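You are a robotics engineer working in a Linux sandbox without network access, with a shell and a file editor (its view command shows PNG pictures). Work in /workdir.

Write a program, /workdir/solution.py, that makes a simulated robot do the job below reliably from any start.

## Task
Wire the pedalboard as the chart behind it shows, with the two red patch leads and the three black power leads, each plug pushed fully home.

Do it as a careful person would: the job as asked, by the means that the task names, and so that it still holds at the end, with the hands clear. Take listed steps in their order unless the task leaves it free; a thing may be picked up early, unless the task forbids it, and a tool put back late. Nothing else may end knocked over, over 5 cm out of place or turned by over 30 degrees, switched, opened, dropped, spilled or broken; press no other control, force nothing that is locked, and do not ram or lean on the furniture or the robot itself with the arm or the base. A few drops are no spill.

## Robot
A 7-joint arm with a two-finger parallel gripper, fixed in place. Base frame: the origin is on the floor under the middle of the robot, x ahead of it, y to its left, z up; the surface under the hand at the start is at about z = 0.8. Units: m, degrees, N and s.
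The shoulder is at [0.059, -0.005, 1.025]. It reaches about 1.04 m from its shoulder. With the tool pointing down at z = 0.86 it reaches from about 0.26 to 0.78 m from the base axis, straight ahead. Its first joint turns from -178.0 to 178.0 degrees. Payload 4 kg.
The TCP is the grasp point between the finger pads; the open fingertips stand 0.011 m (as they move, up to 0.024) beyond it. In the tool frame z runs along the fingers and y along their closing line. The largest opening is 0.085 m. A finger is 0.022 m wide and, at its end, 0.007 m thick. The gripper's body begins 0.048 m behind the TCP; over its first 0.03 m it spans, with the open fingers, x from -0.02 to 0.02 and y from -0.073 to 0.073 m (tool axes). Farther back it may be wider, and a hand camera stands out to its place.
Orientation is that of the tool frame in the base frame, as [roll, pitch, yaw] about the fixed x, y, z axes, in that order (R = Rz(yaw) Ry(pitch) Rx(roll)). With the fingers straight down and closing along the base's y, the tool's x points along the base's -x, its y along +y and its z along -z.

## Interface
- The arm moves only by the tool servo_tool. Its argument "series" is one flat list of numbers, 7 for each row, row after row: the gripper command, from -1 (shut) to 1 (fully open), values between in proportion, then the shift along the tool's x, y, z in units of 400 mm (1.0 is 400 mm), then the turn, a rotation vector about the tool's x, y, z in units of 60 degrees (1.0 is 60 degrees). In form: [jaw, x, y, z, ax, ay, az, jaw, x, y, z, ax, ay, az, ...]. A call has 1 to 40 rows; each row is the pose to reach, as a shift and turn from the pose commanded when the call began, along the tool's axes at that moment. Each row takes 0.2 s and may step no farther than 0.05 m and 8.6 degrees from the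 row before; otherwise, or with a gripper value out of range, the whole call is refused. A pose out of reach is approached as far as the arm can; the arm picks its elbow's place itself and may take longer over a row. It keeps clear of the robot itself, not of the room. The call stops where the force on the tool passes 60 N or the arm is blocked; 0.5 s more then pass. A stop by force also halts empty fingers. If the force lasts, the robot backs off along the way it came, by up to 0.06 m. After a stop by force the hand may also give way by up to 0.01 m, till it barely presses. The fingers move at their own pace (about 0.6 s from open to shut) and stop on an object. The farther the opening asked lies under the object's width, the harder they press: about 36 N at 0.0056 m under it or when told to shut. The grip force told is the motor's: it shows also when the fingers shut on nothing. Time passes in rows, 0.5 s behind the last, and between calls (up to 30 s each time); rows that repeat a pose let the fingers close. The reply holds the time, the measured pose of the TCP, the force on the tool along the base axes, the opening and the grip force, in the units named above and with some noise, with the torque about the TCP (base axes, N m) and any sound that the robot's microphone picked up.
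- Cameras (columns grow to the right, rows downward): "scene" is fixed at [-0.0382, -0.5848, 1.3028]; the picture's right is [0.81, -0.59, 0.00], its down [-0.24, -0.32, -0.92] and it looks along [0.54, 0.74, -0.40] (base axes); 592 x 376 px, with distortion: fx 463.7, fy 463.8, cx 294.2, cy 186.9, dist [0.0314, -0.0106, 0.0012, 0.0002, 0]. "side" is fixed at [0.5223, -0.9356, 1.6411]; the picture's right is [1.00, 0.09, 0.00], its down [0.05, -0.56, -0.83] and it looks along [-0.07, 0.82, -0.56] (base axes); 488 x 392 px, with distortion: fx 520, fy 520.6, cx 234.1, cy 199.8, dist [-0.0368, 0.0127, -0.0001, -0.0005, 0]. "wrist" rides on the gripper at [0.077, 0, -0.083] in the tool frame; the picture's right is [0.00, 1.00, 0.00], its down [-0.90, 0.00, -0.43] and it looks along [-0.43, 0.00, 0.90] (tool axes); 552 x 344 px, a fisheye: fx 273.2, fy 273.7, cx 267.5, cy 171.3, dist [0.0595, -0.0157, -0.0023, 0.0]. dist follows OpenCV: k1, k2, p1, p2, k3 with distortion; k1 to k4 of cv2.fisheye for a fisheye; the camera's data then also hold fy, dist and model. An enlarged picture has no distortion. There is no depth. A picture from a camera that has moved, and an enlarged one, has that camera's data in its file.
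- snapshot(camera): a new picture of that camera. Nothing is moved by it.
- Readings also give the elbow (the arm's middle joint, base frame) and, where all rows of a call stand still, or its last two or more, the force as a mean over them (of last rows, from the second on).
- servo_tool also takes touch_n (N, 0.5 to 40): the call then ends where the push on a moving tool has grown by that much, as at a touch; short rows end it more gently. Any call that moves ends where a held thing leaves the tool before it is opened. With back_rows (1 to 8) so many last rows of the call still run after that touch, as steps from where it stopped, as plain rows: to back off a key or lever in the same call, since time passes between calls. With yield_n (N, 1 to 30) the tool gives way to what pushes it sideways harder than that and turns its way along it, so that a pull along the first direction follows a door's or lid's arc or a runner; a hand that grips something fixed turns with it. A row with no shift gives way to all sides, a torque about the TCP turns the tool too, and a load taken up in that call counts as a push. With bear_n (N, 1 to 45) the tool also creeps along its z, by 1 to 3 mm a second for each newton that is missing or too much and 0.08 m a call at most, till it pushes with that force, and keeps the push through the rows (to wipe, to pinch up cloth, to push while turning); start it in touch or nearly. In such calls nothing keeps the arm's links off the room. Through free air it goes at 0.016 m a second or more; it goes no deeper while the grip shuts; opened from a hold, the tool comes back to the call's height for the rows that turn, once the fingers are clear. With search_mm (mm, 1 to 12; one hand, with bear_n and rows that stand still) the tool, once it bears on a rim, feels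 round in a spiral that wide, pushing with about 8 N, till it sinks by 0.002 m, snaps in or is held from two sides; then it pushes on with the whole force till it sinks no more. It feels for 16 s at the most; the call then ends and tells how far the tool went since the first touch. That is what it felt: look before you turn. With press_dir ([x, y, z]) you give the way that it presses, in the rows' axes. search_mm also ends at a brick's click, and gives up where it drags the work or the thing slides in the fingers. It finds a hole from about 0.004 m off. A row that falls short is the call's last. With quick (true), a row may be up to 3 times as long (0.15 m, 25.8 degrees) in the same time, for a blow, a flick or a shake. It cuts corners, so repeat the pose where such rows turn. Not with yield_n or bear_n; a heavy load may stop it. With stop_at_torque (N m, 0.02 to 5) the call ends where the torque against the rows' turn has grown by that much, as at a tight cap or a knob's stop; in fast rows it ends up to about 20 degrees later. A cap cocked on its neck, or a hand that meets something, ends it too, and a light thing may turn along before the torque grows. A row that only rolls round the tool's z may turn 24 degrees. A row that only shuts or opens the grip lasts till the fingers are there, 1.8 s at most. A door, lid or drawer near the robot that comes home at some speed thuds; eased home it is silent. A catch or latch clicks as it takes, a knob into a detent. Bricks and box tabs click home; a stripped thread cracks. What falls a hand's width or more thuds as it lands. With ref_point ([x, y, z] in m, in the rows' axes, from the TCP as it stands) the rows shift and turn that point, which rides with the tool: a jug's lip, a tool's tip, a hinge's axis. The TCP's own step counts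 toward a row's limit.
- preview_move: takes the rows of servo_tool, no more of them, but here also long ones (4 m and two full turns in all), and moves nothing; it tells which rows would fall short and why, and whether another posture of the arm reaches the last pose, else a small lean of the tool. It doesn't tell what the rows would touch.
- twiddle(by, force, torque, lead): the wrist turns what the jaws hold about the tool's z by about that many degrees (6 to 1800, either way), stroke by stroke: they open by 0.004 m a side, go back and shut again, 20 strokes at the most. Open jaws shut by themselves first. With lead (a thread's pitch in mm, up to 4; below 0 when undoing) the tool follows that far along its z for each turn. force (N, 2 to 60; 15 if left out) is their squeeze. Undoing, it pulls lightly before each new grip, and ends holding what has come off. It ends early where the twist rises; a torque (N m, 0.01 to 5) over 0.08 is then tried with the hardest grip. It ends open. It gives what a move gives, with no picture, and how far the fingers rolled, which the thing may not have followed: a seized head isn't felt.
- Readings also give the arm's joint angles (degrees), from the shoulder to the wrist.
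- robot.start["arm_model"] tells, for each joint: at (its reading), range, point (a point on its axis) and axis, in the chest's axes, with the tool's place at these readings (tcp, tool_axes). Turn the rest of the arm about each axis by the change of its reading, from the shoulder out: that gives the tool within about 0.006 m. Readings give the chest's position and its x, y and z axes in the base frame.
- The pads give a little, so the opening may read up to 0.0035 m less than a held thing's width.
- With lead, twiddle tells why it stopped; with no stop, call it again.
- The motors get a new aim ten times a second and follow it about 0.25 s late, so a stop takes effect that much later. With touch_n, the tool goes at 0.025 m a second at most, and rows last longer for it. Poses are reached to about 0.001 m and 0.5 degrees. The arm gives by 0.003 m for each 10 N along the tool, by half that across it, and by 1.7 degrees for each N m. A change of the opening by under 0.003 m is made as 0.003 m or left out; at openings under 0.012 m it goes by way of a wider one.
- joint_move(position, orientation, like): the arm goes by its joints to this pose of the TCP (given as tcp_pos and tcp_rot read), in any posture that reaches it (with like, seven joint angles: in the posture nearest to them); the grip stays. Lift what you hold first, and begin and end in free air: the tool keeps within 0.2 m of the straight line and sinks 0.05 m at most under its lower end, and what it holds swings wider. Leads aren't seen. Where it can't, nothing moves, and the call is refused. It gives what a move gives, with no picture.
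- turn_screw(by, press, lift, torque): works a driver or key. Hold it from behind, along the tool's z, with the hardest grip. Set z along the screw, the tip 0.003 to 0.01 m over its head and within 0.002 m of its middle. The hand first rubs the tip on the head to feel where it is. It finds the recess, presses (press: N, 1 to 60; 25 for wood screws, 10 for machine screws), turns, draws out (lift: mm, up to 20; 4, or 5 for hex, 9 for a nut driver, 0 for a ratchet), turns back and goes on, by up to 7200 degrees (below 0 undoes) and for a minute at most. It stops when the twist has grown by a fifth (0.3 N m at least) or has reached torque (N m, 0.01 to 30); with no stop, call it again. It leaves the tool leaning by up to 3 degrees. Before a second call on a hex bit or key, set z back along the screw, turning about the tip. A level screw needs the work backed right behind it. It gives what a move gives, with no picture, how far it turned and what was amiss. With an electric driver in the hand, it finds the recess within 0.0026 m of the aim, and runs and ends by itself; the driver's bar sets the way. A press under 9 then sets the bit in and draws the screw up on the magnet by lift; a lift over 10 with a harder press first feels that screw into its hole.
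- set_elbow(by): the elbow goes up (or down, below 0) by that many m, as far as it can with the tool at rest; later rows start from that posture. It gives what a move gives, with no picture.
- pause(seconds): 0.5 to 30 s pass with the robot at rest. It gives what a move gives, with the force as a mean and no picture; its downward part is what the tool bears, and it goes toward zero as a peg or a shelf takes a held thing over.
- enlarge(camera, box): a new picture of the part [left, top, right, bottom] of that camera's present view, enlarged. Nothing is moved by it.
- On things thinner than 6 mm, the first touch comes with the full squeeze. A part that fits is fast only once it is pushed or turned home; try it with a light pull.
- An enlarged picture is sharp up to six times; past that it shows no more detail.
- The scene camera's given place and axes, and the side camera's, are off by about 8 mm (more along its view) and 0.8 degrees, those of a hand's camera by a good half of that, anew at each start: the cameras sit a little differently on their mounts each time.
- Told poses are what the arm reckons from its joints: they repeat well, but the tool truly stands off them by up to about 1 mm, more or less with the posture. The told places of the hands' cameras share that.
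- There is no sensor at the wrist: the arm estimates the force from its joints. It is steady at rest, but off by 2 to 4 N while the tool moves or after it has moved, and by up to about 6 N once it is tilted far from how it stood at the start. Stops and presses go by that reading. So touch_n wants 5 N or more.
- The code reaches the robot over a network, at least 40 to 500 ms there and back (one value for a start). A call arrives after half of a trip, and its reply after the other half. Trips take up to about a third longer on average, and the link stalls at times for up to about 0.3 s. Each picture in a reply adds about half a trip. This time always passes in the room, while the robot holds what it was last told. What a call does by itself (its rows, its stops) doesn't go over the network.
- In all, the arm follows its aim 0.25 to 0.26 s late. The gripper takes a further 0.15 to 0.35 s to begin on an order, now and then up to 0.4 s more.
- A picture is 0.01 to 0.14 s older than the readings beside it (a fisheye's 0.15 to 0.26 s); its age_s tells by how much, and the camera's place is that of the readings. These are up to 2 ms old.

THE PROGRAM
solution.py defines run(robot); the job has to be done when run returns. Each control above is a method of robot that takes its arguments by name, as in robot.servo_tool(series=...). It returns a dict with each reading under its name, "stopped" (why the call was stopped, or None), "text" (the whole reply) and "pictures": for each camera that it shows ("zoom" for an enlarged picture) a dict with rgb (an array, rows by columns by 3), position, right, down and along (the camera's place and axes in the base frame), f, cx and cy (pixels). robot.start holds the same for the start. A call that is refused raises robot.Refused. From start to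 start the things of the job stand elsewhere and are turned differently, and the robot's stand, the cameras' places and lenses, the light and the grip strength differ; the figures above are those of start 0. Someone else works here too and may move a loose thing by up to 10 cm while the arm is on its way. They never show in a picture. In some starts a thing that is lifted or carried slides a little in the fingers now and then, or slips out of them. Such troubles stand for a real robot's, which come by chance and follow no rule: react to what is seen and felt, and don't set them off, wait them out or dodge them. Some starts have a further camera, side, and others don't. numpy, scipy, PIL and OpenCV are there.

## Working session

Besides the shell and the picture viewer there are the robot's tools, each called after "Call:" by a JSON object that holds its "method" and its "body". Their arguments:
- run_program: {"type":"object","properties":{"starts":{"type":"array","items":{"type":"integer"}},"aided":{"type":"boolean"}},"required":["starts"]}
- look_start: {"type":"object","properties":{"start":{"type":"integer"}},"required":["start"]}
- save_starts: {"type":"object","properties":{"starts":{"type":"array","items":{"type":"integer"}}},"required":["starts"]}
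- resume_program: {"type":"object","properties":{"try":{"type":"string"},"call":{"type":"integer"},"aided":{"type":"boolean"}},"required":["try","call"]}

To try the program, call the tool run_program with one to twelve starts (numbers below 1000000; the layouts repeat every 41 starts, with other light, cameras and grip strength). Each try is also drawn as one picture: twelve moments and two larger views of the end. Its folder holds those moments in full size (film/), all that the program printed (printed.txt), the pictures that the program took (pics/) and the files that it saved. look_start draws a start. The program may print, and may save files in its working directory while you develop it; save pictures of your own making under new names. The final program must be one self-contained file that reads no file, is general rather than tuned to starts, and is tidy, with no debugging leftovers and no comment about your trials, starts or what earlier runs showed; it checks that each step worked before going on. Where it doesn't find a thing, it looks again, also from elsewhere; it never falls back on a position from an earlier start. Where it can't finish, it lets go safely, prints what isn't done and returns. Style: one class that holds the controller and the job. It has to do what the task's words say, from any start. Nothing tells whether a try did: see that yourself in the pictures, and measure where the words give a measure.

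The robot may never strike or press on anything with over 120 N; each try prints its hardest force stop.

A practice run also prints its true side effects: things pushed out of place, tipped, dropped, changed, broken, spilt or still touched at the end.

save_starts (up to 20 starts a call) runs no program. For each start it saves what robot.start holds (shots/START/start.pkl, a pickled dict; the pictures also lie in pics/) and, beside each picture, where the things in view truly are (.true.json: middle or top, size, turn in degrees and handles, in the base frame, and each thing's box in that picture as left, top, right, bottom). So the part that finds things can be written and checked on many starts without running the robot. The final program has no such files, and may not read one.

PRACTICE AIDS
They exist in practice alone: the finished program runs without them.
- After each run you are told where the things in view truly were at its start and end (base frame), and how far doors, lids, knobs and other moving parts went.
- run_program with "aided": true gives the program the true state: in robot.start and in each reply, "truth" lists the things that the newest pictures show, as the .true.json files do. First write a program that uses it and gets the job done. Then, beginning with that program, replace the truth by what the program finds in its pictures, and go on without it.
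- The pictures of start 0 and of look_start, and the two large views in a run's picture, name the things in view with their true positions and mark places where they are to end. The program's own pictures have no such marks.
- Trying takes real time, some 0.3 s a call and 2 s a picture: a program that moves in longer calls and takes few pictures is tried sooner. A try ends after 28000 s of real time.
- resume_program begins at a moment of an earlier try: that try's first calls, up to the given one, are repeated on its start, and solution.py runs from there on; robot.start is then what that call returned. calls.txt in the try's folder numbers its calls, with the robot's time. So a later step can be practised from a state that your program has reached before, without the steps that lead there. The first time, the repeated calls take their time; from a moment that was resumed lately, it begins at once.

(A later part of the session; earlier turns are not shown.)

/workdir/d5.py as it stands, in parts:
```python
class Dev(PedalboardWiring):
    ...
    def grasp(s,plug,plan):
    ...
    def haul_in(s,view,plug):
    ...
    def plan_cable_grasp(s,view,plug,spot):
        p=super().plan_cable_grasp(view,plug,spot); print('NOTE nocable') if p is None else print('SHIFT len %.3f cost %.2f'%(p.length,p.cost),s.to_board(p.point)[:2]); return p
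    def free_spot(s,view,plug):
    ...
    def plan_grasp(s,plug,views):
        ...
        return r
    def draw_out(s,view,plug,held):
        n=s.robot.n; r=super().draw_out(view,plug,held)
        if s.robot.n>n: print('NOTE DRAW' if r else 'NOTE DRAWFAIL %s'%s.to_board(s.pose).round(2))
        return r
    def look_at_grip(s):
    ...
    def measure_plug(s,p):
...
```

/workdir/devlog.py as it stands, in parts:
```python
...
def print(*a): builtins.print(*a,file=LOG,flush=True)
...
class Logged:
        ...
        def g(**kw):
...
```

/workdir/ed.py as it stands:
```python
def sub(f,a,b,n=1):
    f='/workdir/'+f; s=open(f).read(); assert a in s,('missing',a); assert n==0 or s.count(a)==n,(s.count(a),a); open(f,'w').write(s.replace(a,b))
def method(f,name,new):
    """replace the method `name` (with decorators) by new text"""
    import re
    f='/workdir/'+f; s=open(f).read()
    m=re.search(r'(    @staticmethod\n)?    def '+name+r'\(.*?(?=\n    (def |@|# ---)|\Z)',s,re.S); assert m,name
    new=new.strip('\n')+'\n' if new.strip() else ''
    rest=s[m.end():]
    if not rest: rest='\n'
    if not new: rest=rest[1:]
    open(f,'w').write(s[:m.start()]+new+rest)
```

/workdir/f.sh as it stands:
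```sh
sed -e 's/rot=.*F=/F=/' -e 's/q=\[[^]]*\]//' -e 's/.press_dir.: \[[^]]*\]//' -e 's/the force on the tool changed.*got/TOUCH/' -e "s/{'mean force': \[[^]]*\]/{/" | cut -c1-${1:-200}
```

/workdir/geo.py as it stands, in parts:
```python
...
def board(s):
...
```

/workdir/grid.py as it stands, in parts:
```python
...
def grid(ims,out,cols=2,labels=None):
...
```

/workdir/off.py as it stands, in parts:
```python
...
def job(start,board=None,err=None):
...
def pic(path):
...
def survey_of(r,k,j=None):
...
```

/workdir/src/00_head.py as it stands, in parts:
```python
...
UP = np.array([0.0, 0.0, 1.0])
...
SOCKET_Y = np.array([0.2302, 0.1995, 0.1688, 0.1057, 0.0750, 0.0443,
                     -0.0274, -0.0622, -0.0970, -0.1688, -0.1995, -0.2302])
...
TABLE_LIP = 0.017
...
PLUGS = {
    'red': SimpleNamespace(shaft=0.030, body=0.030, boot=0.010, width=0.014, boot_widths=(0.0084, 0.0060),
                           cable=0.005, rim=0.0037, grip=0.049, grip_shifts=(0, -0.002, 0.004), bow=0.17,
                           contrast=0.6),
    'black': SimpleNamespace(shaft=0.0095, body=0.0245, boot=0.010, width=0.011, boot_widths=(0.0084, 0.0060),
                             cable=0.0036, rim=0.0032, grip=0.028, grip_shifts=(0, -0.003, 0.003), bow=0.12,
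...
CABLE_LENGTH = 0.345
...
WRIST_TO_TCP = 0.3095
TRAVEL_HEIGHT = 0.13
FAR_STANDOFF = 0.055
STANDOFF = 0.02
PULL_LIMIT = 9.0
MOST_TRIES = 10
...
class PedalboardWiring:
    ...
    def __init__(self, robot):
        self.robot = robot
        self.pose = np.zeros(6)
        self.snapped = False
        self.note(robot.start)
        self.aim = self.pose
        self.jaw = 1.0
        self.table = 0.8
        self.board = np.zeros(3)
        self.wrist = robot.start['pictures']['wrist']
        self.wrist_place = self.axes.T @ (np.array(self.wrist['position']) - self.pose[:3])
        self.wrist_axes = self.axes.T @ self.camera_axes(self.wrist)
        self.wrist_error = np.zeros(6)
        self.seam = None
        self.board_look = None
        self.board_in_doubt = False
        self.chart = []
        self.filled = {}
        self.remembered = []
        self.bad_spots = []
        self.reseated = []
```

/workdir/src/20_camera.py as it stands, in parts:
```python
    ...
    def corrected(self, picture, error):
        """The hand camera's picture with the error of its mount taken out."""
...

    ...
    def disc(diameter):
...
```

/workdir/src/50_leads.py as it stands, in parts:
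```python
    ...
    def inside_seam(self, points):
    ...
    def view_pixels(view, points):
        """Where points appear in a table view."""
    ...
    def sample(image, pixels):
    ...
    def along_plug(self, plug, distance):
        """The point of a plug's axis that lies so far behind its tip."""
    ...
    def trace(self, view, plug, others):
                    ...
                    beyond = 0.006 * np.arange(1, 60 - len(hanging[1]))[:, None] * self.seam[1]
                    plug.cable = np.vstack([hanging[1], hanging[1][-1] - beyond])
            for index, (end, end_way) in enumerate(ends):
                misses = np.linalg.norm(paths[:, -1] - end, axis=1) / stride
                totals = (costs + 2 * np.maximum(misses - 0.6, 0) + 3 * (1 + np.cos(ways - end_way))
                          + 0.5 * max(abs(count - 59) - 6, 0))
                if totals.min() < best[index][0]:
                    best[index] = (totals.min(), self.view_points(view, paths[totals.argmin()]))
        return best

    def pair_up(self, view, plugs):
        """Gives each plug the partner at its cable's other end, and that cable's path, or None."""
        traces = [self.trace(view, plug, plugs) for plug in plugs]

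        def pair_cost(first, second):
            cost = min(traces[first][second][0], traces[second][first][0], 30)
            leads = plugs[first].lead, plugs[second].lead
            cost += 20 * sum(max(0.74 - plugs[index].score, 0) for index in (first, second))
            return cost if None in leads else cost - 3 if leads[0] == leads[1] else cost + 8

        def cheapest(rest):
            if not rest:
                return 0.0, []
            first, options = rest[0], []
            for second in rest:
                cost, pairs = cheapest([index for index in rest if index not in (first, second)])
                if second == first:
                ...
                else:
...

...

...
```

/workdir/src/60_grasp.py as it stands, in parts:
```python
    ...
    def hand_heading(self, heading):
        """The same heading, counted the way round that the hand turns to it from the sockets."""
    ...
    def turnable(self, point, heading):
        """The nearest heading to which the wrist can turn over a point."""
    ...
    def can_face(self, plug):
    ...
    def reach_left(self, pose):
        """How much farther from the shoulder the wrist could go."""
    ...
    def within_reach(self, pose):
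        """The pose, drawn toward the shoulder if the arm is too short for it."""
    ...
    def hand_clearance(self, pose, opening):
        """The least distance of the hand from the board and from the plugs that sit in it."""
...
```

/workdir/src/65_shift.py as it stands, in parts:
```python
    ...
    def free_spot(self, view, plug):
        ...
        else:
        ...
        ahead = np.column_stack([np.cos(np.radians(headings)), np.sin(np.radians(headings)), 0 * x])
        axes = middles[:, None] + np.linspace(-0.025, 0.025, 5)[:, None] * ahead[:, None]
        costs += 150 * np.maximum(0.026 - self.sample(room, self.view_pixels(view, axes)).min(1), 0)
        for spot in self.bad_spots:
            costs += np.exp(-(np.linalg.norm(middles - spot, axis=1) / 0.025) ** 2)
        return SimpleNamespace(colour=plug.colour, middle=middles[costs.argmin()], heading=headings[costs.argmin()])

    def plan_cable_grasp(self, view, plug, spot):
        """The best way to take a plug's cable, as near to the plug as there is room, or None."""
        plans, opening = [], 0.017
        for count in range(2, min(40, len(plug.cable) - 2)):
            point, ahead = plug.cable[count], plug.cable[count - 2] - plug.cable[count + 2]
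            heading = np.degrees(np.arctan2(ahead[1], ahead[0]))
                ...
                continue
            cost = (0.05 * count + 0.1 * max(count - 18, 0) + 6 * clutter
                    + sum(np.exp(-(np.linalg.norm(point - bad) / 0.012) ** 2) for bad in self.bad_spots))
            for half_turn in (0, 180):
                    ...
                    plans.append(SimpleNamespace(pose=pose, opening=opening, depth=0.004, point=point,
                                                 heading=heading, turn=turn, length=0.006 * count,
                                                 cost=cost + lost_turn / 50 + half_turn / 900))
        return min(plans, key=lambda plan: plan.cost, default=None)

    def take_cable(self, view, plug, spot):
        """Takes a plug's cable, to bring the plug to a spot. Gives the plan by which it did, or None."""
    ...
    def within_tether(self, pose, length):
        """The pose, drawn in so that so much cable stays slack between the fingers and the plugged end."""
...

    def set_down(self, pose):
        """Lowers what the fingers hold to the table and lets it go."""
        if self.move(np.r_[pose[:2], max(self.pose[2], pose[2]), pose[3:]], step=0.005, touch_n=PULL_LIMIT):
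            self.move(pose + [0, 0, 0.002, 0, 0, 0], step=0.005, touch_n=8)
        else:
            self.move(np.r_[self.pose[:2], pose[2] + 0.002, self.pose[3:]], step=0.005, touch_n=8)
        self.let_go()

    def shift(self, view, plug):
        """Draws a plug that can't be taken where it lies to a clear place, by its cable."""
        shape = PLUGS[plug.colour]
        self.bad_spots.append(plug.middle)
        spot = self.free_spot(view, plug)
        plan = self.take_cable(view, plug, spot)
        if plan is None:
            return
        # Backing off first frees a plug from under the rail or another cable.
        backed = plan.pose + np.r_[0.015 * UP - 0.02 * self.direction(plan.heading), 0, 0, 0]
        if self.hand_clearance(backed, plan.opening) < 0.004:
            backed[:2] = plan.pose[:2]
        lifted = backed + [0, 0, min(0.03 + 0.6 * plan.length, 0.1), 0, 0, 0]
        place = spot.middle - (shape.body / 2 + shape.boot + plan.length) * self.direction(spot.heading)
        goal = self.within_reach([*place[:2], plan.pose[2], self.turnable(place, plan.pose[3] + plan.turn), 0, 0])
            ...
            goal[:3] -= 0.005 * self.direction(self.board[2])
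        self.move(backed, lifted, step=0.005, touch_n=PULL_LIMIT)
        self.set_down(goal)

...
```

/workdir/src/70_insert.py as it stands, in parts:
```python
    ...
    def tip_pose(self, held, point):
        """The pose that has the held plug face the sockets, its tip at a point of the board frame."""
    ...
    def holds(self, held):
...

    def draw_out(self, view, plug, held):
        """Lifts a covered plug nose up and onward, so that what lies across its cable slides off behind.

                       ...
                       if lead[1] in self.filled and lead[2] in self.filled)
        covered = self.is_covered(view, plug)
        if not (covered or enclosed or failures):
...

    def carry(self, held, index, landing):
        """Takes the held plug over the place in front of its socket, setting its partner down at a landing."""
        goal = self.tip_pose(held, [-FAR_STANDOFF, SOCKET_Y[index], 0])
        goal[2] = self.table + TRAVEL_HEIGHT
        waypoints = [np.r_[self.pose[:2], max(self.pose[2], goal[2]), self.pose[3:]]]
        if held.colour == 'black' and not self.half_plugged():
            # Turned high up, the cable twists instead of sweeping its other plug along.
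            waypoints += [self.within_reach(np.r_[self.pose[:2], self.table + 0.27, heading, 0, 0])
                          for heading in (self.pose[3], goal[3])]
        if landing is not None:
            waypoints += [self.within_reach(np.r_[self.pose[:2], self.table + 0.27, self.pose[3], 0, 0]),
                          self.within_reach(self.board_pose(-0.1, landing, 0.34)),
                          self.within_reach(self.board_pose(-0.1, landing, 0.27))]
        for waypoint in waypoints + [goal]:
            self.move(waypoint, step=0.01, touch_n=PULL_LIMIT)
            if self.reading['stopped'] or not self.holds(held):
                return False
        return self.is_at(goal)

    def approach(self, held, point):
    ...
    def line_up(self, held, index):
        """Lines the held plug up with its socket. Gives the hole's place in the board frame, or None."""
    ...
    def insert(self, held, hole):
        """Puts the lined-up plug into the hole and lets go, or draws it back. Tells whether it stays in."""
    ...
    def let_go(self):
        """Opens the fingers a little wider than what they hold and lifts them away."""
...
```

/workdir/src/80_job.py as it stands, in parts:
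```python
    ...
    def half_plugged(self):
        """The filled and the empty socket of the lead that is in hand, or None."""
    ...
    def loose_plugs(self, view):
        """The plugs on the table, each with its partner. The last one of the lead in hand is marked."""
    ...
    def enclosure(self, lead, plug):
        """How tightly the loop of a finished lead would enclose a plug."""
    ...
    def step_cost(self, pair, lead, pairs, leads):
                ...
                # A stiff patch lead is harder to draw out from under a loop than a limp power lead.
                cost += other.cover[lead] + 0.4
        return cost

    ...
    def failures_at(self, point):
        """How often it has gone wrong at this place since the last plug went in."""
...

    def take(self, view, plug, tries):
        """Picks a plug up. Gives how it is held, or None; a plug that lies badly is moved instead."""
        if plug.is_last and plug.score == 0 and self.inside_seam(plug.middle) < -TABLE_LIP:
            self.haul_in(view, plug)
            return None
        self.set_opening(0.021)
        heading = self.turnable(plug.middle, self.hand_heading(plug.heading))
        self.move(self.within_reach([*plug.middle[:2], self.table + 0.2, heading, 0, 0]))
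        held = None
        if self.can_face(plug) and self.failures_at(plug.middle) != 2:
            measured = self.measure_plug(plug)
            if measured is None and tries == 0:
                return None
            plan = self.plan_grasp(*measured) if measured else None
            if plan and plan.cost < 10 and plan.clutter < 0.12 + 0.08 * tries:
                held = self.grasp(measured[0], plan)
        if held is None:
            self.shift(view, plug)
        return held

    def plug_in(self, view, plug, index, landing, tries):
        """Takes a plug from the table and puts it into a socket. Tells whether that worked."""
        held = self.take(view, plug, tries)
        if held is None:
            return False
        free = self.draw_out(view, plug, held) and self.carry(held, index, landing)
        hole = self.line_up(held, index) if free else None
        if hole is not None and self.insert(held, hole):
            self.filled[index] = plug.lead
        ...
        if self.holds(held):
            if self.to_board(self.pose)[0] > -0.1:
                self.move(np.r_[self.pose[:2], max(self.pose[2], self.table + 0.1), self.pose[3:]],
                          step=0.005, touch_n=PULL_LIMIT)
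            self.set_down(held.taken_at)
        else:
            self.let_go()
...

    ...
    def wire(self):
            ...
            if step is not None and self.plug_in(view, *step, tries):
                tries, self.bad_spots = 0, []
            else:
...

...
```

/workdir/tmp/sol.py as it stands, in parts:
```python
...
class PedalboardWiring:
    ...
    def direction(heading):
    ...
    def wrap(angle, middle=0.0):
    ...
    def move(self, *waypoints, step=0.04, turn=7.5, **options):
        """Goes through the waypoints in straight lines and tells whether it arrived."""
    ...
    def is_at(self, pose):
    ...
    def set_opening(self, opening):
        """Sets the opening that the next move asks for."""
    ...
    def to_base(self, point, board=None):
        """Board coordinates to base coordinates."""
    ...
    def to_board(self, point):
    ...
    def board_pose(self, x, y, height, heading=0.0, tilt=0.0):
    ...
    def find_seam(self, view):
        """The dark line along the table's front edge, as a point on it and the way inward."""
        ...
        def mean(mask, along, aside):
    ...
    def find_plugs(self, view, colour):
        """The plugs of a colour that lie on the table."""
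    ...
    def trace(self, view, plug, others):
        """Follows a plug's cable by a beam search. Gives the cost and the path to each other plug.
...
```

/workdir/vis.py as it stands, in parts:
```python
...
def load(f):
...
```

View /workdir/tmp/g.png

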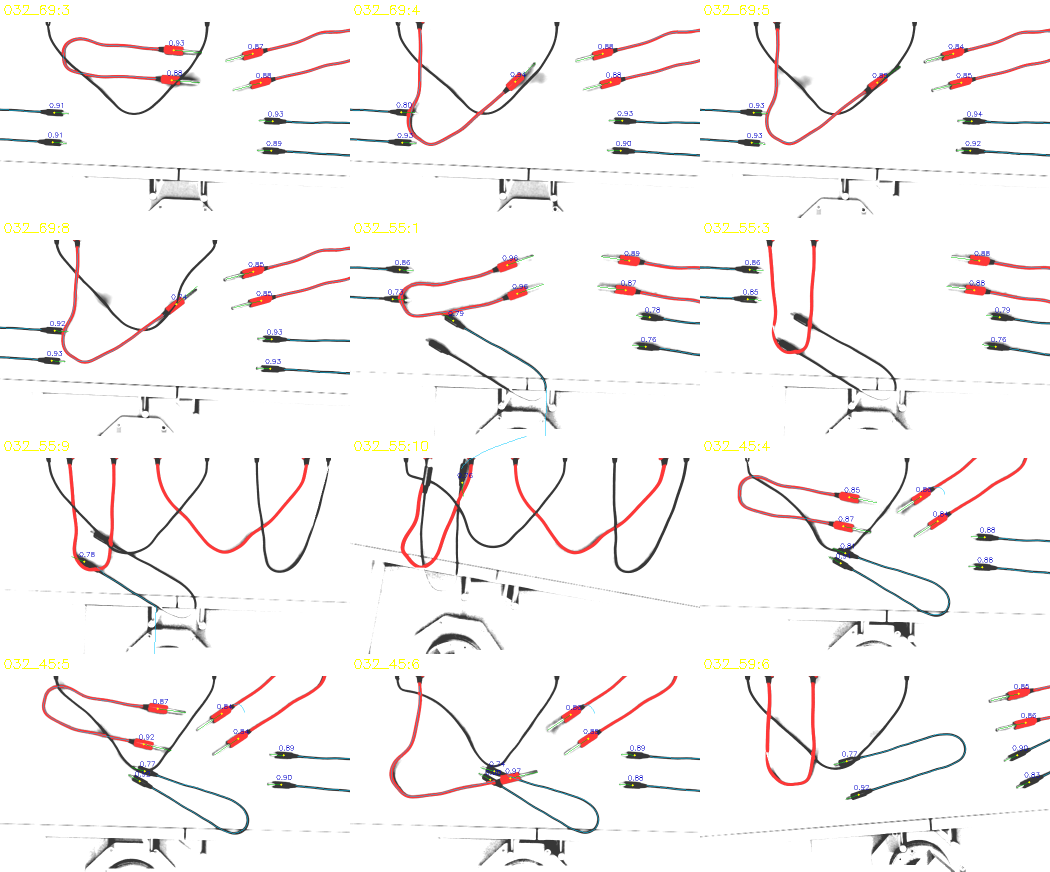

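```bash
cd /workdir && awk '/^STEP 9 /{f=1} /^STEP 10 /{f=0} f' runs/032_start55/log.txt | grep -v enlarge | tail -22 | head -14 | sed -E 's/q=\[[^]]*\]//; s/the force on the tool changed.*//' | cut -c1-150; echo; cat runs/032_start*/log.txt | grep "touch_n': 9" | grep -v stopped | python3 -c "
import sys,re,numpy as np
F=np.array([eval(re.search(r'F=(\[[^]]*\])',l)[1]) for l in sys.stdin]); n=np.linalg.norm(F,axis=1); print(len(n),np.percentile(n,[50,90,99,100]).round(1))"; grep -h "^PLUGS [13] " runs/032_start55/log.txt | cut -c1-420
```

```text
NOTE DRAWFAIL [-0.1   0.16  0.18]
  #324 t698.7 servo2 {'touch_n': 9.0} b=[-0.1012  0.159   0.1843] rot=[-179.8, 43.5, -132.9] F=[-0.7, 0.9, -12.1] op=0.0109   {'mean force': [-0.55, 0
  #325 t702.8 servo18 {'touch_n': 9.0} b=[-0.1687  0.1514  0.1878] rot=[-179.4, 2.6, -106.2] F=[5.0, 1.0, -11.0] op=0.0109  stopped in row 17: 
  #326 t704.2 servo33 {'touch_n': 8} b=[-0.1696  0.153   0.1827] rot=[-179.5, 2.8, -106.1] F=[0.6, -0.7, -5.5] op=0.0109  stopped in row 4: 
  #327 t706.0 servo2  b=[-0.1698  0.1527  0.1828] rot=[-179.3, 2.9, -106.1] F=[-1.8, 0.2, -0.3] op=0.0195   {'mean force': [-1.42, 0.18, -1.86]}
  #328 t708.6 servo10  b=[-0.121   0.001   0.3064] rot=[179.9, 3.2, -133.2] F=[-2.8, -0.2, 0.7] op=0.0853   {'mean force': [-2.71, -0.42, 0.69]}
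  #329 t709.5 joint0  b=[-0.1204 -0.0001  0.3101] rot=[179.9, 3.9, -133.1] F=[-2.9, 0.3, -0.5] op=0.0853   
  #330 snapshot {'camera': 'wrist'} ['stopped', 'text', 'taken', 'pictures'] None
COL [-16.4 -35.5   6.1]
NOTE moved [ -9.9 -39.1   9.2]
  #331 t712.4 servo11  b=[-0.0852  0.2298  0.1399] rot=[180.0, 0.0, -123.6] F=[-1.5, -0.9, 0.3] op=0.0853   {'mean force': [-1.71, -0.75, 0.18]}
  #333 t714.7 servo8  b=[-0.0847  0.0744  0.14  ] rot=[180.0, 0.0, -123.6] F=[-2.1, -0.4, -0.3] op=0.0853   {'mean force': [-1.82, -0.63, -0.19]}
  #335 t717.0 servo8  b=[-0.0845 -0.0622  0.1399] rot=[180.0, 0.1, -123.6] F=[-2.7, -0.2, 0.2] op=0.0853   {'mean force': [-2.38, -0.29, 0.22]}
  #337 t719.5 servo9  b=[-0.0854 -0.2302  0.1404] rot=[180.0, 0.1, -123.7] F=[-2.4, -1.1, -0.3] op=0.0853   {'mean force': [-2.19, -1.26, -0.21]}

348 [ 2.   3.6 11.5 13.2]
PLUGS 1 [('r', [-0.093, 0.032], -70, 0.96, False), ('r', [-0.047, 0.049], -70, 0.96, False), ('r', [-0.04, -0.146], 82, 0.89, False), ('r', [-0.087, -0.14], 82, 0.87, False), ('b', [-0.054, 0.221], -95, 0.86, False), ('b', [-0.13, -0.179], 83, 0.78, False), ('b', [-0.178, -0.173], 83, 0.76, False), ('b', [-0.101, 0.232], -91, 0.73, False), ('b', [-0.136, 0.135], 57, 0.79, False), ('b', [-0.448, -0.007], 178, 0.0, Fal
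PLUGS 3 [('r', [-0.04, -0.146], 83, 0.88, False), ('r', [-0.087, -0.139], 82, 0.88, False), ('b', [-0.054, 0.221], -95, 0.86, False), ('b', [-0.102, 0.224], -95, 0.85, False), ('b', [-0.13, -0.179], 82, 0.79, False), ('b', [-0.177, -0.173], 81, 0.76, False)]
```

```bash
cd /workdir && python3 - <<'EOF'
from off import *
j,view,V=survey_of('032_55',3)
P=j.find_plugs(view,'black'); print([(j.to_board(p.middle)[:2].round(2).tolist(),round(j.wrap(p.heading-j.board[2])),round(float(p.score),2)) for p in P])
tr=[j.trace(view,p,P) for p in P]; print(np.array([[c for c,_ in t] for t in tr]).round(0))
a=(np.clip(view.shade,0,1)*255).astype(np.uint8)[180:480,330:700]; b=((1-view.mask['black'])*255).astype(np.uint8)[180:480,330:700]; c=((1-view.leads)*255).astype(np.uint8)[180:480,330:700]
cv2.imwrite('tmp/g.png',np.hstack([a,b,c]))
EOF
```

```text
[([-0.05, 0.22], -95, 0.86), ([-0.1, 0.22], -95, 0.85), ([-0.13, -0.18], 82, 0.79), ([-0.18, -0.17], 81, 0.76), ([-0.17, 0.17], 64, 0.71), ([-0.14, 0.14], 60, 0.69)]
[[ 16.   2. 142. 142.  39.  39.]
 [  2.  16. 142. 143.  49.  44.]
 [145. 143.  16.   2. 101.  92.]
 [144. 143.   2.  16. 105.  94.]
 [ 66.  60.  60.  44.  33.  28.]
 [ 79.  73.  85.  75.  41.  33.]]
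```

View /workdir/tmp/g.png

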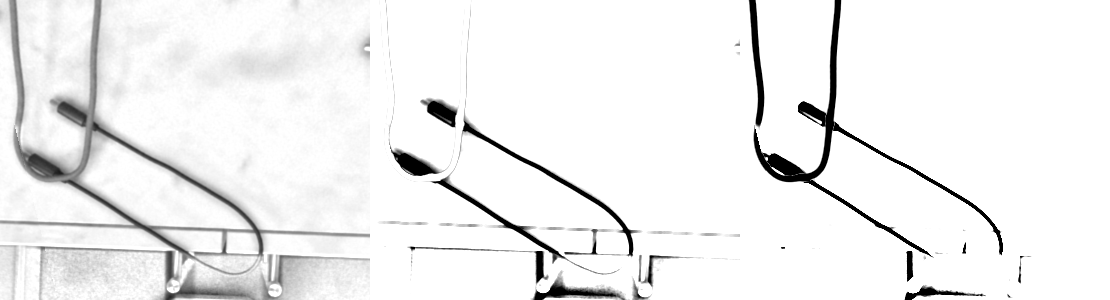

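```bash
cd /workdir && python3 - <<'EOF'
from ed import *
sub('src/00_head.py','PULL_LIMIT = 9.0','PULL_LIMIT = 7.0')
sub('src/00_head.py','''        self.bad_spots = []
''','''        self.bad_spots = []
        self.tried_spots = []
''')
sub('src/80_job.py','tries, self.bad_spots = 0, []','tries, self.bad_spots, self.tried_spots = 0, [], []')
# crossings
method('src/60_grasp.py','is_covered','''
    def crossings(self, view, plug, cable=()):
        """How far behind a plug's tip other cables lie across the plug or the given start of its cable."""
        shape = PLUGS[plug.colour]
        length = shape.shaft + shape.body + shape.boot
        corners = np.array([self.along_plug(plug, -0.004), self.along_plug(plug, length), *cable[1:]])
        marks = np.r_[-0.004, length + 0.006 * np.arange(len(corners) - 1)]
        distances = np.arange(marks[0], marks[-1], 0.001)
        points = np.column_stack([np.interp(distances, marks, column) for column in corners.T])
        left = np.cross(UP, np.gradient(points, axis=0))
        left *= (shape.width / 2 + 0.004) / np.linalg.norm(left, axis=1, keepdims=True)
        crossed = np.zeros(len(points), bool)
        for colour in PLUGS:
            mask, window = np.minimum(view.mask[colour], view.leads), 25 if colour == plug.colour else 61
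            on, *beside = self.sample(mask, self.view_pixels(view, points + np.multiply.outer([0, -1, 1], left)))
            both = np.minimum(*(cv2.dilate(values, np.ones(window)).ravel() for values in beside))
            crossed |= (both > 0.5) & (on > 0.5)
        return distances[crossed]

    def is_enclosed(self, plug):
        """Tells whether a plug lies within a narrow finished loop."""
        return any(self.enclosure(lead, plug) > 1 for lead in self.chart
                   if lead[1] in self.filled and lead[2] in self.filled)

    def nose_is_covered(self, plug, views):
        return any((self.crossings(view, plug) < PLUGS[plug.colour].grip + 0.005).any() for view in views)
''')
method('src/80_job.py','take','''
    def take(self, view, plug, tries):
        """Picks a plug up. Gives how it is held, or None; a plug that lies badly is moved instead."""
        if plug.is_last and plug.score == 0 and self.inside_seam(plug.middle) < -TABLE_LIP:
            self.haul_in(view, plug)
            return None
        self.set_opening(0.021)
        heading = self.turnable(plug.middle, self.hand_heading(plug.heading))
        self.move(self.within_reach([*plug.middle[:2], self.table + 0.2, heading, 0, 0]))
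        measured = self.measure_plug(plug) if self.can_face(plug) else None
        if measured is None and self.can_face(plug) and tries == 0:
            return None
        held, failures = None, self.failures_at(plug.middle)
        if measured:
            plan = self.plan_grasp(*measured)
            nose, cable = self.nose_is_covered(*measured), len(self.crossings(view, plug, plug.cable[:20])) > 0
            trapped = nose or cable and self.is_enclosed(plug)
            # What has failed at a place is followed by the other way: taking the plug, or moving it by its cable.
            if plan.cost < 10 and plan.clutter < 0.12 + 0.08 * tries and failures != 2 and (failures or not trapped):
                held = self.grasp(measured[0], plan)
        if held is None:
            self.shift(view, plug)
            return None
        held.way_out = self.way_out(held, nose, self.is_enclosed(plug)) if nose or cable or failures else []
        return held
''')
sub('src/80_job.py','''        free = self.draw_out(view, plug, held) and self.carry(held, index, landing)
        hole = self.line_up(held, index) if free else None
''','''        hole = self.line_up(held, index) if self.carry(held, index, landing) else None
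''')
sub('src/80_job.py','''            if self.to_board(self.pose)[0] > -0.1:
                self.move(np.r_[self.pose[:2], max(self.pose[2], self.table + 0.1), self.pose[3:]],
                          step=0.005, touch_n=PULL_LIMIT)
            self.set_down(held.taken_at)
''','''            if self.to_board(self.pose)[0] > -0.1 and self.pose[2] < self.table + CLEAR_HEIGHT:
                self.move(np.r_[self.pose[:2], self.table + CLEAR_HEIGHT, self.pose[3:]],
                          step=0.005, touch_n=PULL_LIMIT)
            self.set_down(held.taken_at)
''')
sub('src/00_head.py','TRAVEL_HEIGHT = 0.13\n','TRAVEL_HEIGHT = 0.13\nCLEAR_HEIGHT = 0.09\n')
sub('src/80_job.py','cost += other.cover[lead] + 0.4','cost += other.cover[lead] + 1')
method('src/70_insert.py','draw_out','''
    def slide(self, start, goal, opening):
        """The last pose on the straight way to a goal that keeps the hand clear of the board."""
        for pose in np.linspace(start, goal, 11)[1:]:
            if self.hand_clearance(pose, opening) < 0.004 or self.reach_left(pose) < 0:
                break
            start = pose
        return start

    def way_out(self, held, nose_covered, enclosed):
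        """Waypoints that bring a held plug out from under other cables.

        It goes up nose first and onward, so that what lies across its cable slides off behind. Before that it
        backs out from under what lies on its nose; in a narrow loop, which it would lift like a toggle, it turns
        along the loop instead and slides away from the bend.
        """
        turned = low = self.pose + [0, 0, 0.003, 0, 0, 0]
        if enclosed:
            turned = self.slide(low, np.r_[low[:3], self.board[2], 0, 0], held.opening)
            ahead = max(-0.11 - self.to_board(low)[0], 0) * self.direction(self.board[2])
            low = self.slide(turned, turned + np.r_[ahead, 0, 0, 0], held.opening)
        elif nose_covered:
            back = (PLUGS[held.colour].grip + 0.01) * self.direction(low[3])
            low = self.slide(low, low - np.r_[back, 0, 0, 0], held.opening)
        onward = low[:3] + 0.1 * self.direction(low[3])
        onward -= max(self.to_board(onward)[0] + 0.06, 0) * self.direction(self.board[2])
        waypoints = [turned, low] + [np.r_[place[:2], self.table + height, low[3], tilt, 0] for place, height, tilt in (
            (low, CLEAR_HEIGHT, 25), (low, TRAVEL_HEIGHT, 40), (onward, 0.2, 45), (onward, 0.2, 0))]
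        if self.half_plugged():
            waypoints = [self.within_tether(pose, CABLE_LENGTH) for pose in waypoints]
        return waypoints[:2] + [self.within_reach(pose) for pose in waypoints[2:]]
''')
method('src/70_insert.py','carry','''
    def carry(self, held, index, landing):
        """Takes the held plug over the place in front of its socket, setting its partner down at a landing."""
        goal = self.tip_pose(held, [-FAR_STANDOFF, SOCKET_Y[index], 0])
        goal[2] = self.table + TRAVEL_HEIGHT
        waypoints = held.way_out or [np.r_[self.pose[:2], goal[2], self.pose[3:]]]
        high = np.r_[waypoints[-1][:2], self.table + 0.27, waypoints[-1][3], 0, 0]
        if landing is not None:
            waypoints += [self.within_reach(pose) for pose in (
                high, self.board_pose(-0.1, landing, 0.34), self.board_pose(-0.1, landing, 0.27))]
        elif not self.half_plugged():
            # Turned high up, the cable twists instead of sweeping its other plug along.
            waypoints += [self.within_reach(pose) for pose in (high, np.r_[high[:3], goal[3], 0, 0])]
        for waypoint in waypoints + [goal]:
            self.move(waypoint, step=0.01, touch_n=PULL_LIMIT)
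            if self.reading['stopped'] or not self.holds(held):
                return False
        return self.is_at(goal)
''')
method('src/65_shift.py','set_down','''
    def set_down(self, pose):
        """Lowers what the fingers hold to the table at a pose, or short of it if it is held back, and lets go."""
        for _ in range(2):
            if self.reading['stopped'] and self.to_board(self.pose)[0] < -0.03:
                # Going down slackens the cable that holds the hand back.
                self.move(np.r_[self.pose[:2], min(self.pose[2], self.table + CLEAR_HEIGHT), self.pose[3], 0, 0],
                          step=0.01)
            if self.move(np.r_[pose[:2], max(self.pose[2], pose[2]), pose[3:]], step=0.005, touch_n=PULL_LIMIT):
                break
        for _ in range(3):
            self.move(np.r_[self.aim[:2], pose[2] + 0.002, self.aim[3:]], step=0.005, touch_n=8)
            if self.pose[2] < pose[2] + 0.02 or self.reading['force'][2] > 6:
                break
        self.let_go()
''')
sub('src/65_shift.py','''        plans, opening = [], 0.017
        for count in range(2, min(40, len(plug.cable) - 2)):
''','''        shape, plans, opening = PLUGS[plug.colour], [], 0.017
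        crossings = self.crossings(view, plug, plug.cable)
        for count in range(2, min(40, len(plug.cable) - 2)):
''')
sub('src/65_shift.py','''            cost = (0.05 * count + 0.1 * max(count - 18, 0) + 6 * clutter
''','''            behind = crossings - (shape.shaft + shape.body + shape.boot + 0.006 * count)
            back = 0.02 + crossings[behind < 0].max(initial=0)
            cost = (0.05 * count + 0.1 * max(count - 18, 0) + 6 * clutter + 2 * ((0 < behind) & (behind < 0.05)).any()
''')
sub('src/65_shift.py','''heading=heading, turn=turn, length=0.006 * count,
''','''heading=heading, turn=turn, length=0.006 * count, back=back,
''')
sub('src/65_shift.py','''        backed = plan.pose + np.r_[0.015 * UP - 0.02 * self.direction(plan.heading), 0, 0, 0]
        if self.hand_clearance(backed, plan.opening) < 0.004:
            backed[:2] = plan.pose[:2]
        lifted = backed + [0, 0, min(0.03 + 0.6 * plan.length, 0.1), 0, 0, 0]
''','''        raised = plan.pose + [0, 0, 0.004, 0, 0, 0]
        backed = self.slide(raised, raised - np.r_[plan.back * self.direction(plan.heading), 0, 0, 0], plan.opening)
        lifted = backed + [0, 0, min(0.04 + 0.6 * plan.length, 0.11), 0, 0, 0]
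''')
sub('src/65_shift.py','self.move(backed, lifted, step','self.move(raised, backed, lifted, step')
sub('src/65_shift.py','''        spot = self.free_spot(view, plug)
        plan = self.take_cable(view, plug, spot)
        if plan is None:
            return
''','''        spot = self.free_spot(view, plug)
        plan = self.take_cable(view, plug, spot)
        if plan is None:
            return
        self.tried_spots.append(spot.middle)
''')
sub('src/65_shift.py','''        axes = middles[:, None] + np.linspace(-0.025, 0.025, 5)[:, None] * ahead[:, None]
        costs += 150 * np.maximum(0.026 - self.sample(room, self.view_pixels(view, axes)).min(1), 0)
        for spot in self.bad_spots:
            costs += np.exp(-(np.linalg.norm(middles - spot, axis=1) / 0.025) ** 2)
''','''        along = np.linspace(-0.025, max(shape.shaft + shape.body / 2, 0.025), 7)
        gaps = self.sample(room, self.view_pixels(view, middles[:, None] + along[:, None] * ahead[:, None]))
        costs += 150 * np.maximum(0.026 - gaps[:, along < 0.026].min(1), 0) + 30 * np.maximum(0.04 - gaps.min(1), 0)
        for spot in self.bad_spots + self.tried_spots:
            costs += np.exp(-(np.linalg.norm(middles - spot, axis=1) / 0.03) ** 2)
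''')
# pairing over the edge
sub('src/50_leads.py','''        return best

    def pair_up''','''        plug.hanging = hanging
        return best

    def pair_up''')
sub('src/50_leads.py','''        traces = [self.trace(view, plug, plugs) for plug in plugs]
''','''        traces = [self.trace(view, plug, plugs) for plug in plugs]
        for first, second in combinations(range(len(plugs)), 2):
            # Two cables that leave the table may be one that hangs over the edge.
            (cost, path), (other_cost, other_path) = plugs[first].hanging, plugs[second].hanging
            if cost + other_cost + 4 < traces[first][second][0]:
                rest = 60 - len(path) - len(other_path)
                if 0.006 * (rest + 3) > np.linalg.norm(path[-1] - other_path[-1]) and 0 < rest < 30:
                    bend = np.linspace(path[-1], other_path[-1], rest + 2)[1:-1] - 0.006 * self.seam[1]
                    traces[first][second] = cost + other_cost + 4, np.vstack([path, bend, other_path[::-1]])
''')
sub('d5.py','''    def draw_out(s,view,plug,held):
        n=s.robot.n; r=super().draw_out(view,plug,held)
        if s.robot.n>n: print('NOTE DRAW' if r else 'NOTE DRAWFAIL %s'%s.to_board(s.pose).round(2))
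        return r''','''    def way_out(s,held,n,e):
        print('NOTE DRAW'+'n'*int(n)+'e'*int(e)); return super().way_out(held,n,e)
    def nose_is_covered(s,p,v):
        r=super().nose_is_covered(p,v); r and print('NOTE nose'); return r''')
sub('d5.py',"print('SHIFT len %.3f cost %.2f'%(p.length,p.cost),s.to_board(p.point)[:2])","print('SHIFT len %.3f back %.2f'%(p.length,p.back))")
EOF
cat t_sv.py; python3 - <<'EOF'
import sys; sys.path.insert(0,'/workdir')
from off import *
for r,k in (('032_55',1),('032_55',3),('032_55',9),('032_69',4),('032_69',5),('032_45',4),('032_59',6),('027_28',10),('027_25',6)):
    j,view,V=survey_of(r,k); P=j.loose_plugs(view); out=[]
    for p in P:
        c=j.crossings(view,p,p.cable[:20])
        if len(c) or p.score<0.72: out.append('%s(%.2f,%.2f)s%.2f %s'%(p.colour[0],*j.to_board(p.middle)[:2],p.score,sorted(set((c*100).round().astype(int).tolist()))))
    print(r,k,len(P),' '.join(out).replace(', ',','))
EOF
```

```text
from off import *
import time
for r in sys.argv[1:]:
    j=None; out=[]
    for k in range(1,len(glob.glob('runs/'+r.replace('_','_start')+'/view*.pkl'))+1):
        j,view,V=survey_of(r,k,j); P=j.loose_plugs(view); T=[t[1] for t in V['truth'] if t[1][2]<0.835]
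        bad=[(j.to_board(p.middle)[:2].round(2).tolist(),round(float(p.score),2)) for p in P if not T or min(np.linalg.norm((j.along_plug(p,0.035 if p.colour=='red' else 0.022)-t)[:2]) for t in T)>0.012]
        out.append('%d:%d/%d %.2f%s'%(k,len(P),10-len(j.filled),min([p.score for p in P] or [1]),bad or ''))
    print(r,'%.3f'%j.to_board(j.seam[0])[0],' '.join(o for o in out if '[' in o or o.split(':')[1].split('/')[0]!=o.split('/')[1].split()[0] or float(o.split()[1][:4])<0.7).replace('0.','.'))
032_55 1 10 b(-0.10,0.23)s0.73 [1]
032_55 3 8 b(-0.17,0.17)s0.71 [0,1,4,5] b(-0.14,0.14)s0.69 [3,4]
032_55 9 2 b(-0.17,0.17)s0.78 [1,4,5] b(-0.15,0.11)s0.71 []
032_69 4 7 b(-0.15,0.22)s0.80 [1]
032_69 5 7 b(-0.15,0.21)s0.93 [0]
032_45 4 8 r(-0.12,0.07)s0.87 [0,1,10,11] r(-0.11,-0.08)s0.84 [7]
032_59 6 6 
027_28 10 2 b(-0.11,0.16)s0.88 [0,1,6,7,13,14] b(-0.06,0.16)s0.84 [6,7,10,11,12]
027_25 6 6 r(-0.10,0.09)s0.93 [7,9] r(-0.05,0.10)s0.91 [13] b(-0.51,-0.12)s0.00 []
```

```bash
cd /workdir && cat >> off.py <<'EOF'
def closeups(r,j=None):
    """yields (k, job, plug, views, text of the step) for each step that took two close pictures"""
    d='/workdir/runs/'+r.replace('_','_start'); txt=open(d+'/log.txt').read()
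    S=pickle.load(open(d+'/state.pkl','rb')); j=job(S['start'],None,S['err'])
    fs=sorted(glob.glob(d+'/pics/*_zoom.png'),key=lambda f:int(os.path.basename(f).split('_')[0]))
    for m in re.finditer(r'^STEP (\d+) (\w+) \[\s*(\S+)\s+(\S+?)\s*\] (\S+) .*?(?=^PLUGS|\Z)',txt,re.S|re.M):
        if 'PLAN' not in m[0]: continue
        k=int(m[1]); V=pickle.load(open(d+'/view%02d.pkl'%k,'rb')); j.board,j.filled,j.chart=V['board'],V['filled'],V['chart']
        if j.seam is None: j.seam=j.find_seam(types.SimpleNamespace(**{a:(b.astype(np.float32) if getattr(b,'ndim',0)==2 else b) for a,b in V['view'].items()}))
        n=len(re.findall(r'#\d+ enlarge',txt[:m.start()])); pics=[j.corrected(pic(f[:-4]),j.wrist_error) for f in fs[n:n+2]]
        P=types.SimpleNamespace(colour=m[2],middle=j.to_base([float(m[3]),float(m[4]),0.006]),heading=j.board[2]+float(m[5]))
        it=iter(pics); j.move=lambda *a,**k:True; j.zoom=lambda p:next(it); res=j.measure_plug(P)
        if res: yield k,j,res[0],res[1],m[0]
EOF
cat > t_nose.py <<'EOF'
from off import *
ims=[];L=[]
for r in sys.argv[1:]:
    out=''
    for k,j,p,views,t in closeups(r):
        c=[j.crossings(v,p) for v in views]; f=j.nose_is_covered(p,views); bad='FAIL' in t or 'carryfail' in t
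        if f or bad:
            out+=' %d%s%s'%(k,'N'*int(f),'!'*bad)
            if not (f and bad) and len(ims)<16:
                for v in views:
                    im=np.dstack([1-v.leads]*2+[1-v.leads*(v.mask['red']<0.5)]); ims.append(cv2.resize((im*255).astype(np.uint8)[40:310,75:275],None,fx=0.6,fy=0.6,interpolation=cv2.INTER_AREA)); L.append('%s:%d%s%s'%(r[4:],k,'N'*int(f),'!'*bad))
    print(r,out)
grid(ims,'tmp/g.png',8,L)
EOF
python3 t_nose.py 032_45 032_55 032_59 032_56 032_53 032_41 032_61 032_69
```

```text
032_45  4!
032_55 
032_59  6!
032_56 
032_53 
032_41 
032_61 
032_69  5! 7! 8N! 9N! 10N! 11N! 12N! 13N!
```

View /workdir/tmp/g.png

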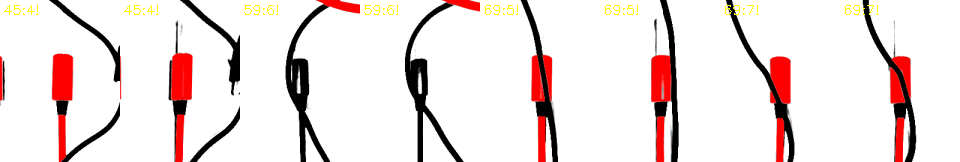

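```bash
cd /workdir && python3 - <<'EOF'
from ed import *
method('src/60_grasp.py','nose_is_covered','''
    def nose_is_covered(self, plug, views):
        """Tells whether a cable crosses a line drawn closely round the front part of a plug."""
        shape, left = PLUGS[plug.colour], self.direction(plug.heading + 90)
        marks = [-0.003, 0.0, shape.shaft - 0.005, shape.shaft - 0.003, shape.grip]
        distances = np.r_[np.full(6, marks[0]), np.arange(marks[0], marks[-1], 0.001)]
        widths = np.interp(distances, marks, [0.007] * 3 + [shape.width / 2 + 0.0035] * 2)
        widths[:6] = np.linspace(0, widths[6], 6)
        ring = np.array([[self.along_plug(plug, distance) + side * width * left
                          for distance, width in zip(distances, widths)] for side in (-1, 1)])
        return any(self.sample(cv2.morphologyEx(view.leads, cv2.MORPH_OPEN, self.disc(0.0026 / view.resolution)),
                               self.view_pixels(view, ring)).max() > 0.7 for view in views)
''')
EOF
python3 t_nose.py 032_45 032_55 032_59 032_56 032_53 032_41 032_61 032_69 027_8 027_35 027_28 027_10 027_27
```

```text
032_45  2N 3N 4N! 6N 11N 12N 14N
032_55  6N
032_59  6N! 8N
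032_56  3N 4N 9N
032_53  2N 3N 4N 10N
032_41  2N 11N
032_61 
032_69  5N! 7N! 8N! 9N! 10N! 11N! 12N! 13N!
027_8  2N 14N 17N
027_35  4N 6N 8N 13N 14N 15N
027_28  2N 8N 10N!
027_10  1N 4N 9N
027_27  2N 8N 10N
```

View /workdir/tmp/g.png

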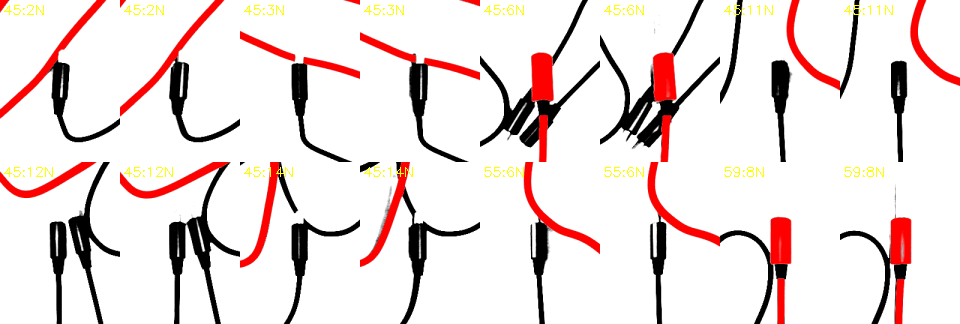

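```bash
cd /workdir && python3 - <<'EOF'
from ed import *
method('src/60_grasp.py','nose_is_covered','''
    def nose_is_covered(self, plug, views):
        """Tells whether another cable lies across a plug's nose or along its body."""
        shape, other = PLUGS[plug.colour], 'black' if plug.colour == 'red' else 'red'
        body = np.array([[self.along_plug(plug, shape.shaft + along * shape.body)
                          + aside * shape.width * self.direction(plug.heading + 90)
                          for along in np.linspace(0.1, 0.9, 9)] for aside in np.linspace(-0.35, 0.35, 7)])
        return any((self.crossings(view, plug) < shape.grip + 0.005).any()
                   or self.sample(view.mask[other] * view.leads, self.view_pixels(view, body)).mean() > 0.1
                   for view in views)
''')
sub('src/60_grasp.py','''self.along_plug(plug, -0.004), self''','''self.along_plug(plug, -0.006), self''')
sub('src/60_grasp.py','''np.r_[-0.004, length''','''np.r_[-0.006, length''')
sub('src/80_job.py','''        held.way_out = self.way_out(held, nose, self.is_enclosed(plug)) if nose or cable or failures else []
''','''        held.way_out = []
        if nose or cable or failures:
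            held.way_out = self.way_out(held, nose or failures > 0, self.is_enclosed(plug))
''')
sub('src/70_insert.py','def way_out(self, held, nose_covered, enclosed):','def way_out(self, held, back_out, enclosed):')
sub('src/70_insert.py','elif nose_covered:','elif back_out:')
EOF
python3 t_nose.py 032_45 032_55 032_59 032_56 032_53 032_41 032_61 032_69 027_8 027_35 027_28 027_10 027_27 | tr '\n' ';'; python3 t_ch.py 021_2 023_4 027_10 023_12 027_28 032_55 032_59 032_56 032_61 032_41; python3 t_sv.py 027_8 027_35 027_28 027_10 027_27 023_4 | cut -c1-330; awk '/^STEP 2 /{f=1} /^STEP 3 /{f=0} f' runs/032_start56/log.txt | grep -B1 -A6 "snap" | tail -7 | sed -E 's/q=\[[^]]*\]//; s/the force on the tool changed.*//; s/rot=\[[^]]*\]//' | cut -c1-130;  grep -B6 -m1 RISESTOP runs/032_start56/log.txt | sed -E 's/q=\[[^]]*\]//; s/the force on the tool changed.*//; s/rot=\[[^]]*\]//' | cut -c1-130
```

```text
032_45  4!;032_55 ;032_59  6!;032_56 ;032_53  2N;032_41 ;032_61 ;032_69  5N! 7N! 8N! 9N! 10N! 11N! 12N! 13N!;027_8 ;027_35  4N 6N 13N 14N 15N;027_28  8N 10N!;027_10  4N;027_27  10N;027_8 -0.235 10:3/3 .67 11:3/3 .62 16:1/1 .68 17:1/1 .00[([-.38, .08], .0)]
027_35 -0.245 5:7/7 .69 6:6/6 .69 8:4/4 .69 9:4/4 .66 10:3/3 .66 12:2/2 .65 14:0/2 1.00 18:1/1 .00[([-.38, -.09], .0)]
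027_28 -0.242 11:0/2 1.00 12:0/2 1.00 13:0/2 1.00 14:0/2 1.00 15:2/2 .00[([.04, .27], .0)] 16:0/2 1.00 17:0/2 1.00 18:0/2 1.00 19:0/2 1.00
027_10 -0.240 4:7/7 .76[([-.1, .05], .76)] 7:5/5 .64[([-.18, -.14], .64)]
027_27 -0.226 7:5/5 .00[([-.38, -.2], .0)]
023_4 -0.251 
  #108 t235.5 joint0  b=[-0.1195  0.0004  0.3099]  F=[0.1, -0.9, -1.3] op=0.0853   
  #109 snapshot {'camera': 'wrist'} ['stopped', 'text', 'taken', 'pictures'] None
COL [-7.6  2.5 -4.7]
  #110 enlarge {'camera': 'wrist', 'box': [0, 50, 178, 70]} ['stopped', 'text', '1.73 times; it has an f, cx and cy of its own', '
  #111 enlarge {'camera': 'wrist', 'box': [350, 52, 543, 72]} ['stopped', 'text', '1.57 times; it has an f, cx and cy of its own',
  #112 enlarge {'camera': 'wrist', 'box': [139, 37, 390, 57]} ['stopped', 'text', '1.91 times; it has an f, cx and cy of its own',
PLUGS 3 [('r', [-0.092, -0.058], 79, 0.95, False), ('r', [-0.046, -0.068], 79, 0.93, False), ('r', [-0.089, 0.049], -96, 0.93, Fal
  #92 t206.7 servo10 {'touch_n': 7} b=[-0.0176  0.1979  0.0995]  F=[-2.5, 1.4, -2.7] op=0.0357   {'out of reach, approached as far
  #93 t208.6 servo5  b=[-0.0151  0.1983  0.0865]  F=[-0.9, 0.5, -1.3] op=0.0357   {'mean force': [-1.08, 0.68, -1.03]}
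  #94 t210.2 servo2  b=[-0.0153  0.1986  0.0861]  F=[-0.8, 0.5, -1.2] op=0.0605   {'mean force': [-0.74, 0.63, -1.22]}
  #95 t211.8 servo10 {'touch_n': 7} b=[-0.017   0.1978  0.1005]  F=[-0.5, -1.1, -3.1] op=0.0605   {'out of reach, approached as fa
  #96 t213.6 servo5  b=[-0.0158  0.1985  0.0862]  F=[-0.6, 0.1, -1.0] op=0.0605   {'mean force': [-0.26, 0.09, -1.3]}
  #97 t215.1 servo2  b=[-0.0158  0.1985  0.0864]  F=[-0.5, -0.1, -1.2] op=0.0853   {'mean force': [-0.45, 0.11, -1.13]}
NOTE RISESTOPTraceback (most recent call last):
  File "/workdir/t_ch.py", line 15, in <module>
    print(r[4:],len(P),' '.join(by[p.lead]+'<'+','.join(by[u] for u in p.under) for p in P if getattr(p,'under',None)),'|',' '.join(out),'cov',sum(j.is_covered(view,p) for p in P))
                                                                                                                                               ~~~^^^^^^^^^^^^^^^^^^^^^^^^^^^^^^^^^
  File "/workdir/t_ch.py", line 15, in <genexpr>
    print(r[4:],len(P),' '.join(by[p.lead]+'<'+','.join(by[u] for u in p.under) for p in P if getattr(p,'under',None)),'|',' '.join(out),'cov',sum(j.is_covered(view,p) for p in P))
                                                                                                                                                   ^^^^^^^^^^^^
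AttributeError: 'PedalboardWiring' object has no attribute 'is_covered'
```

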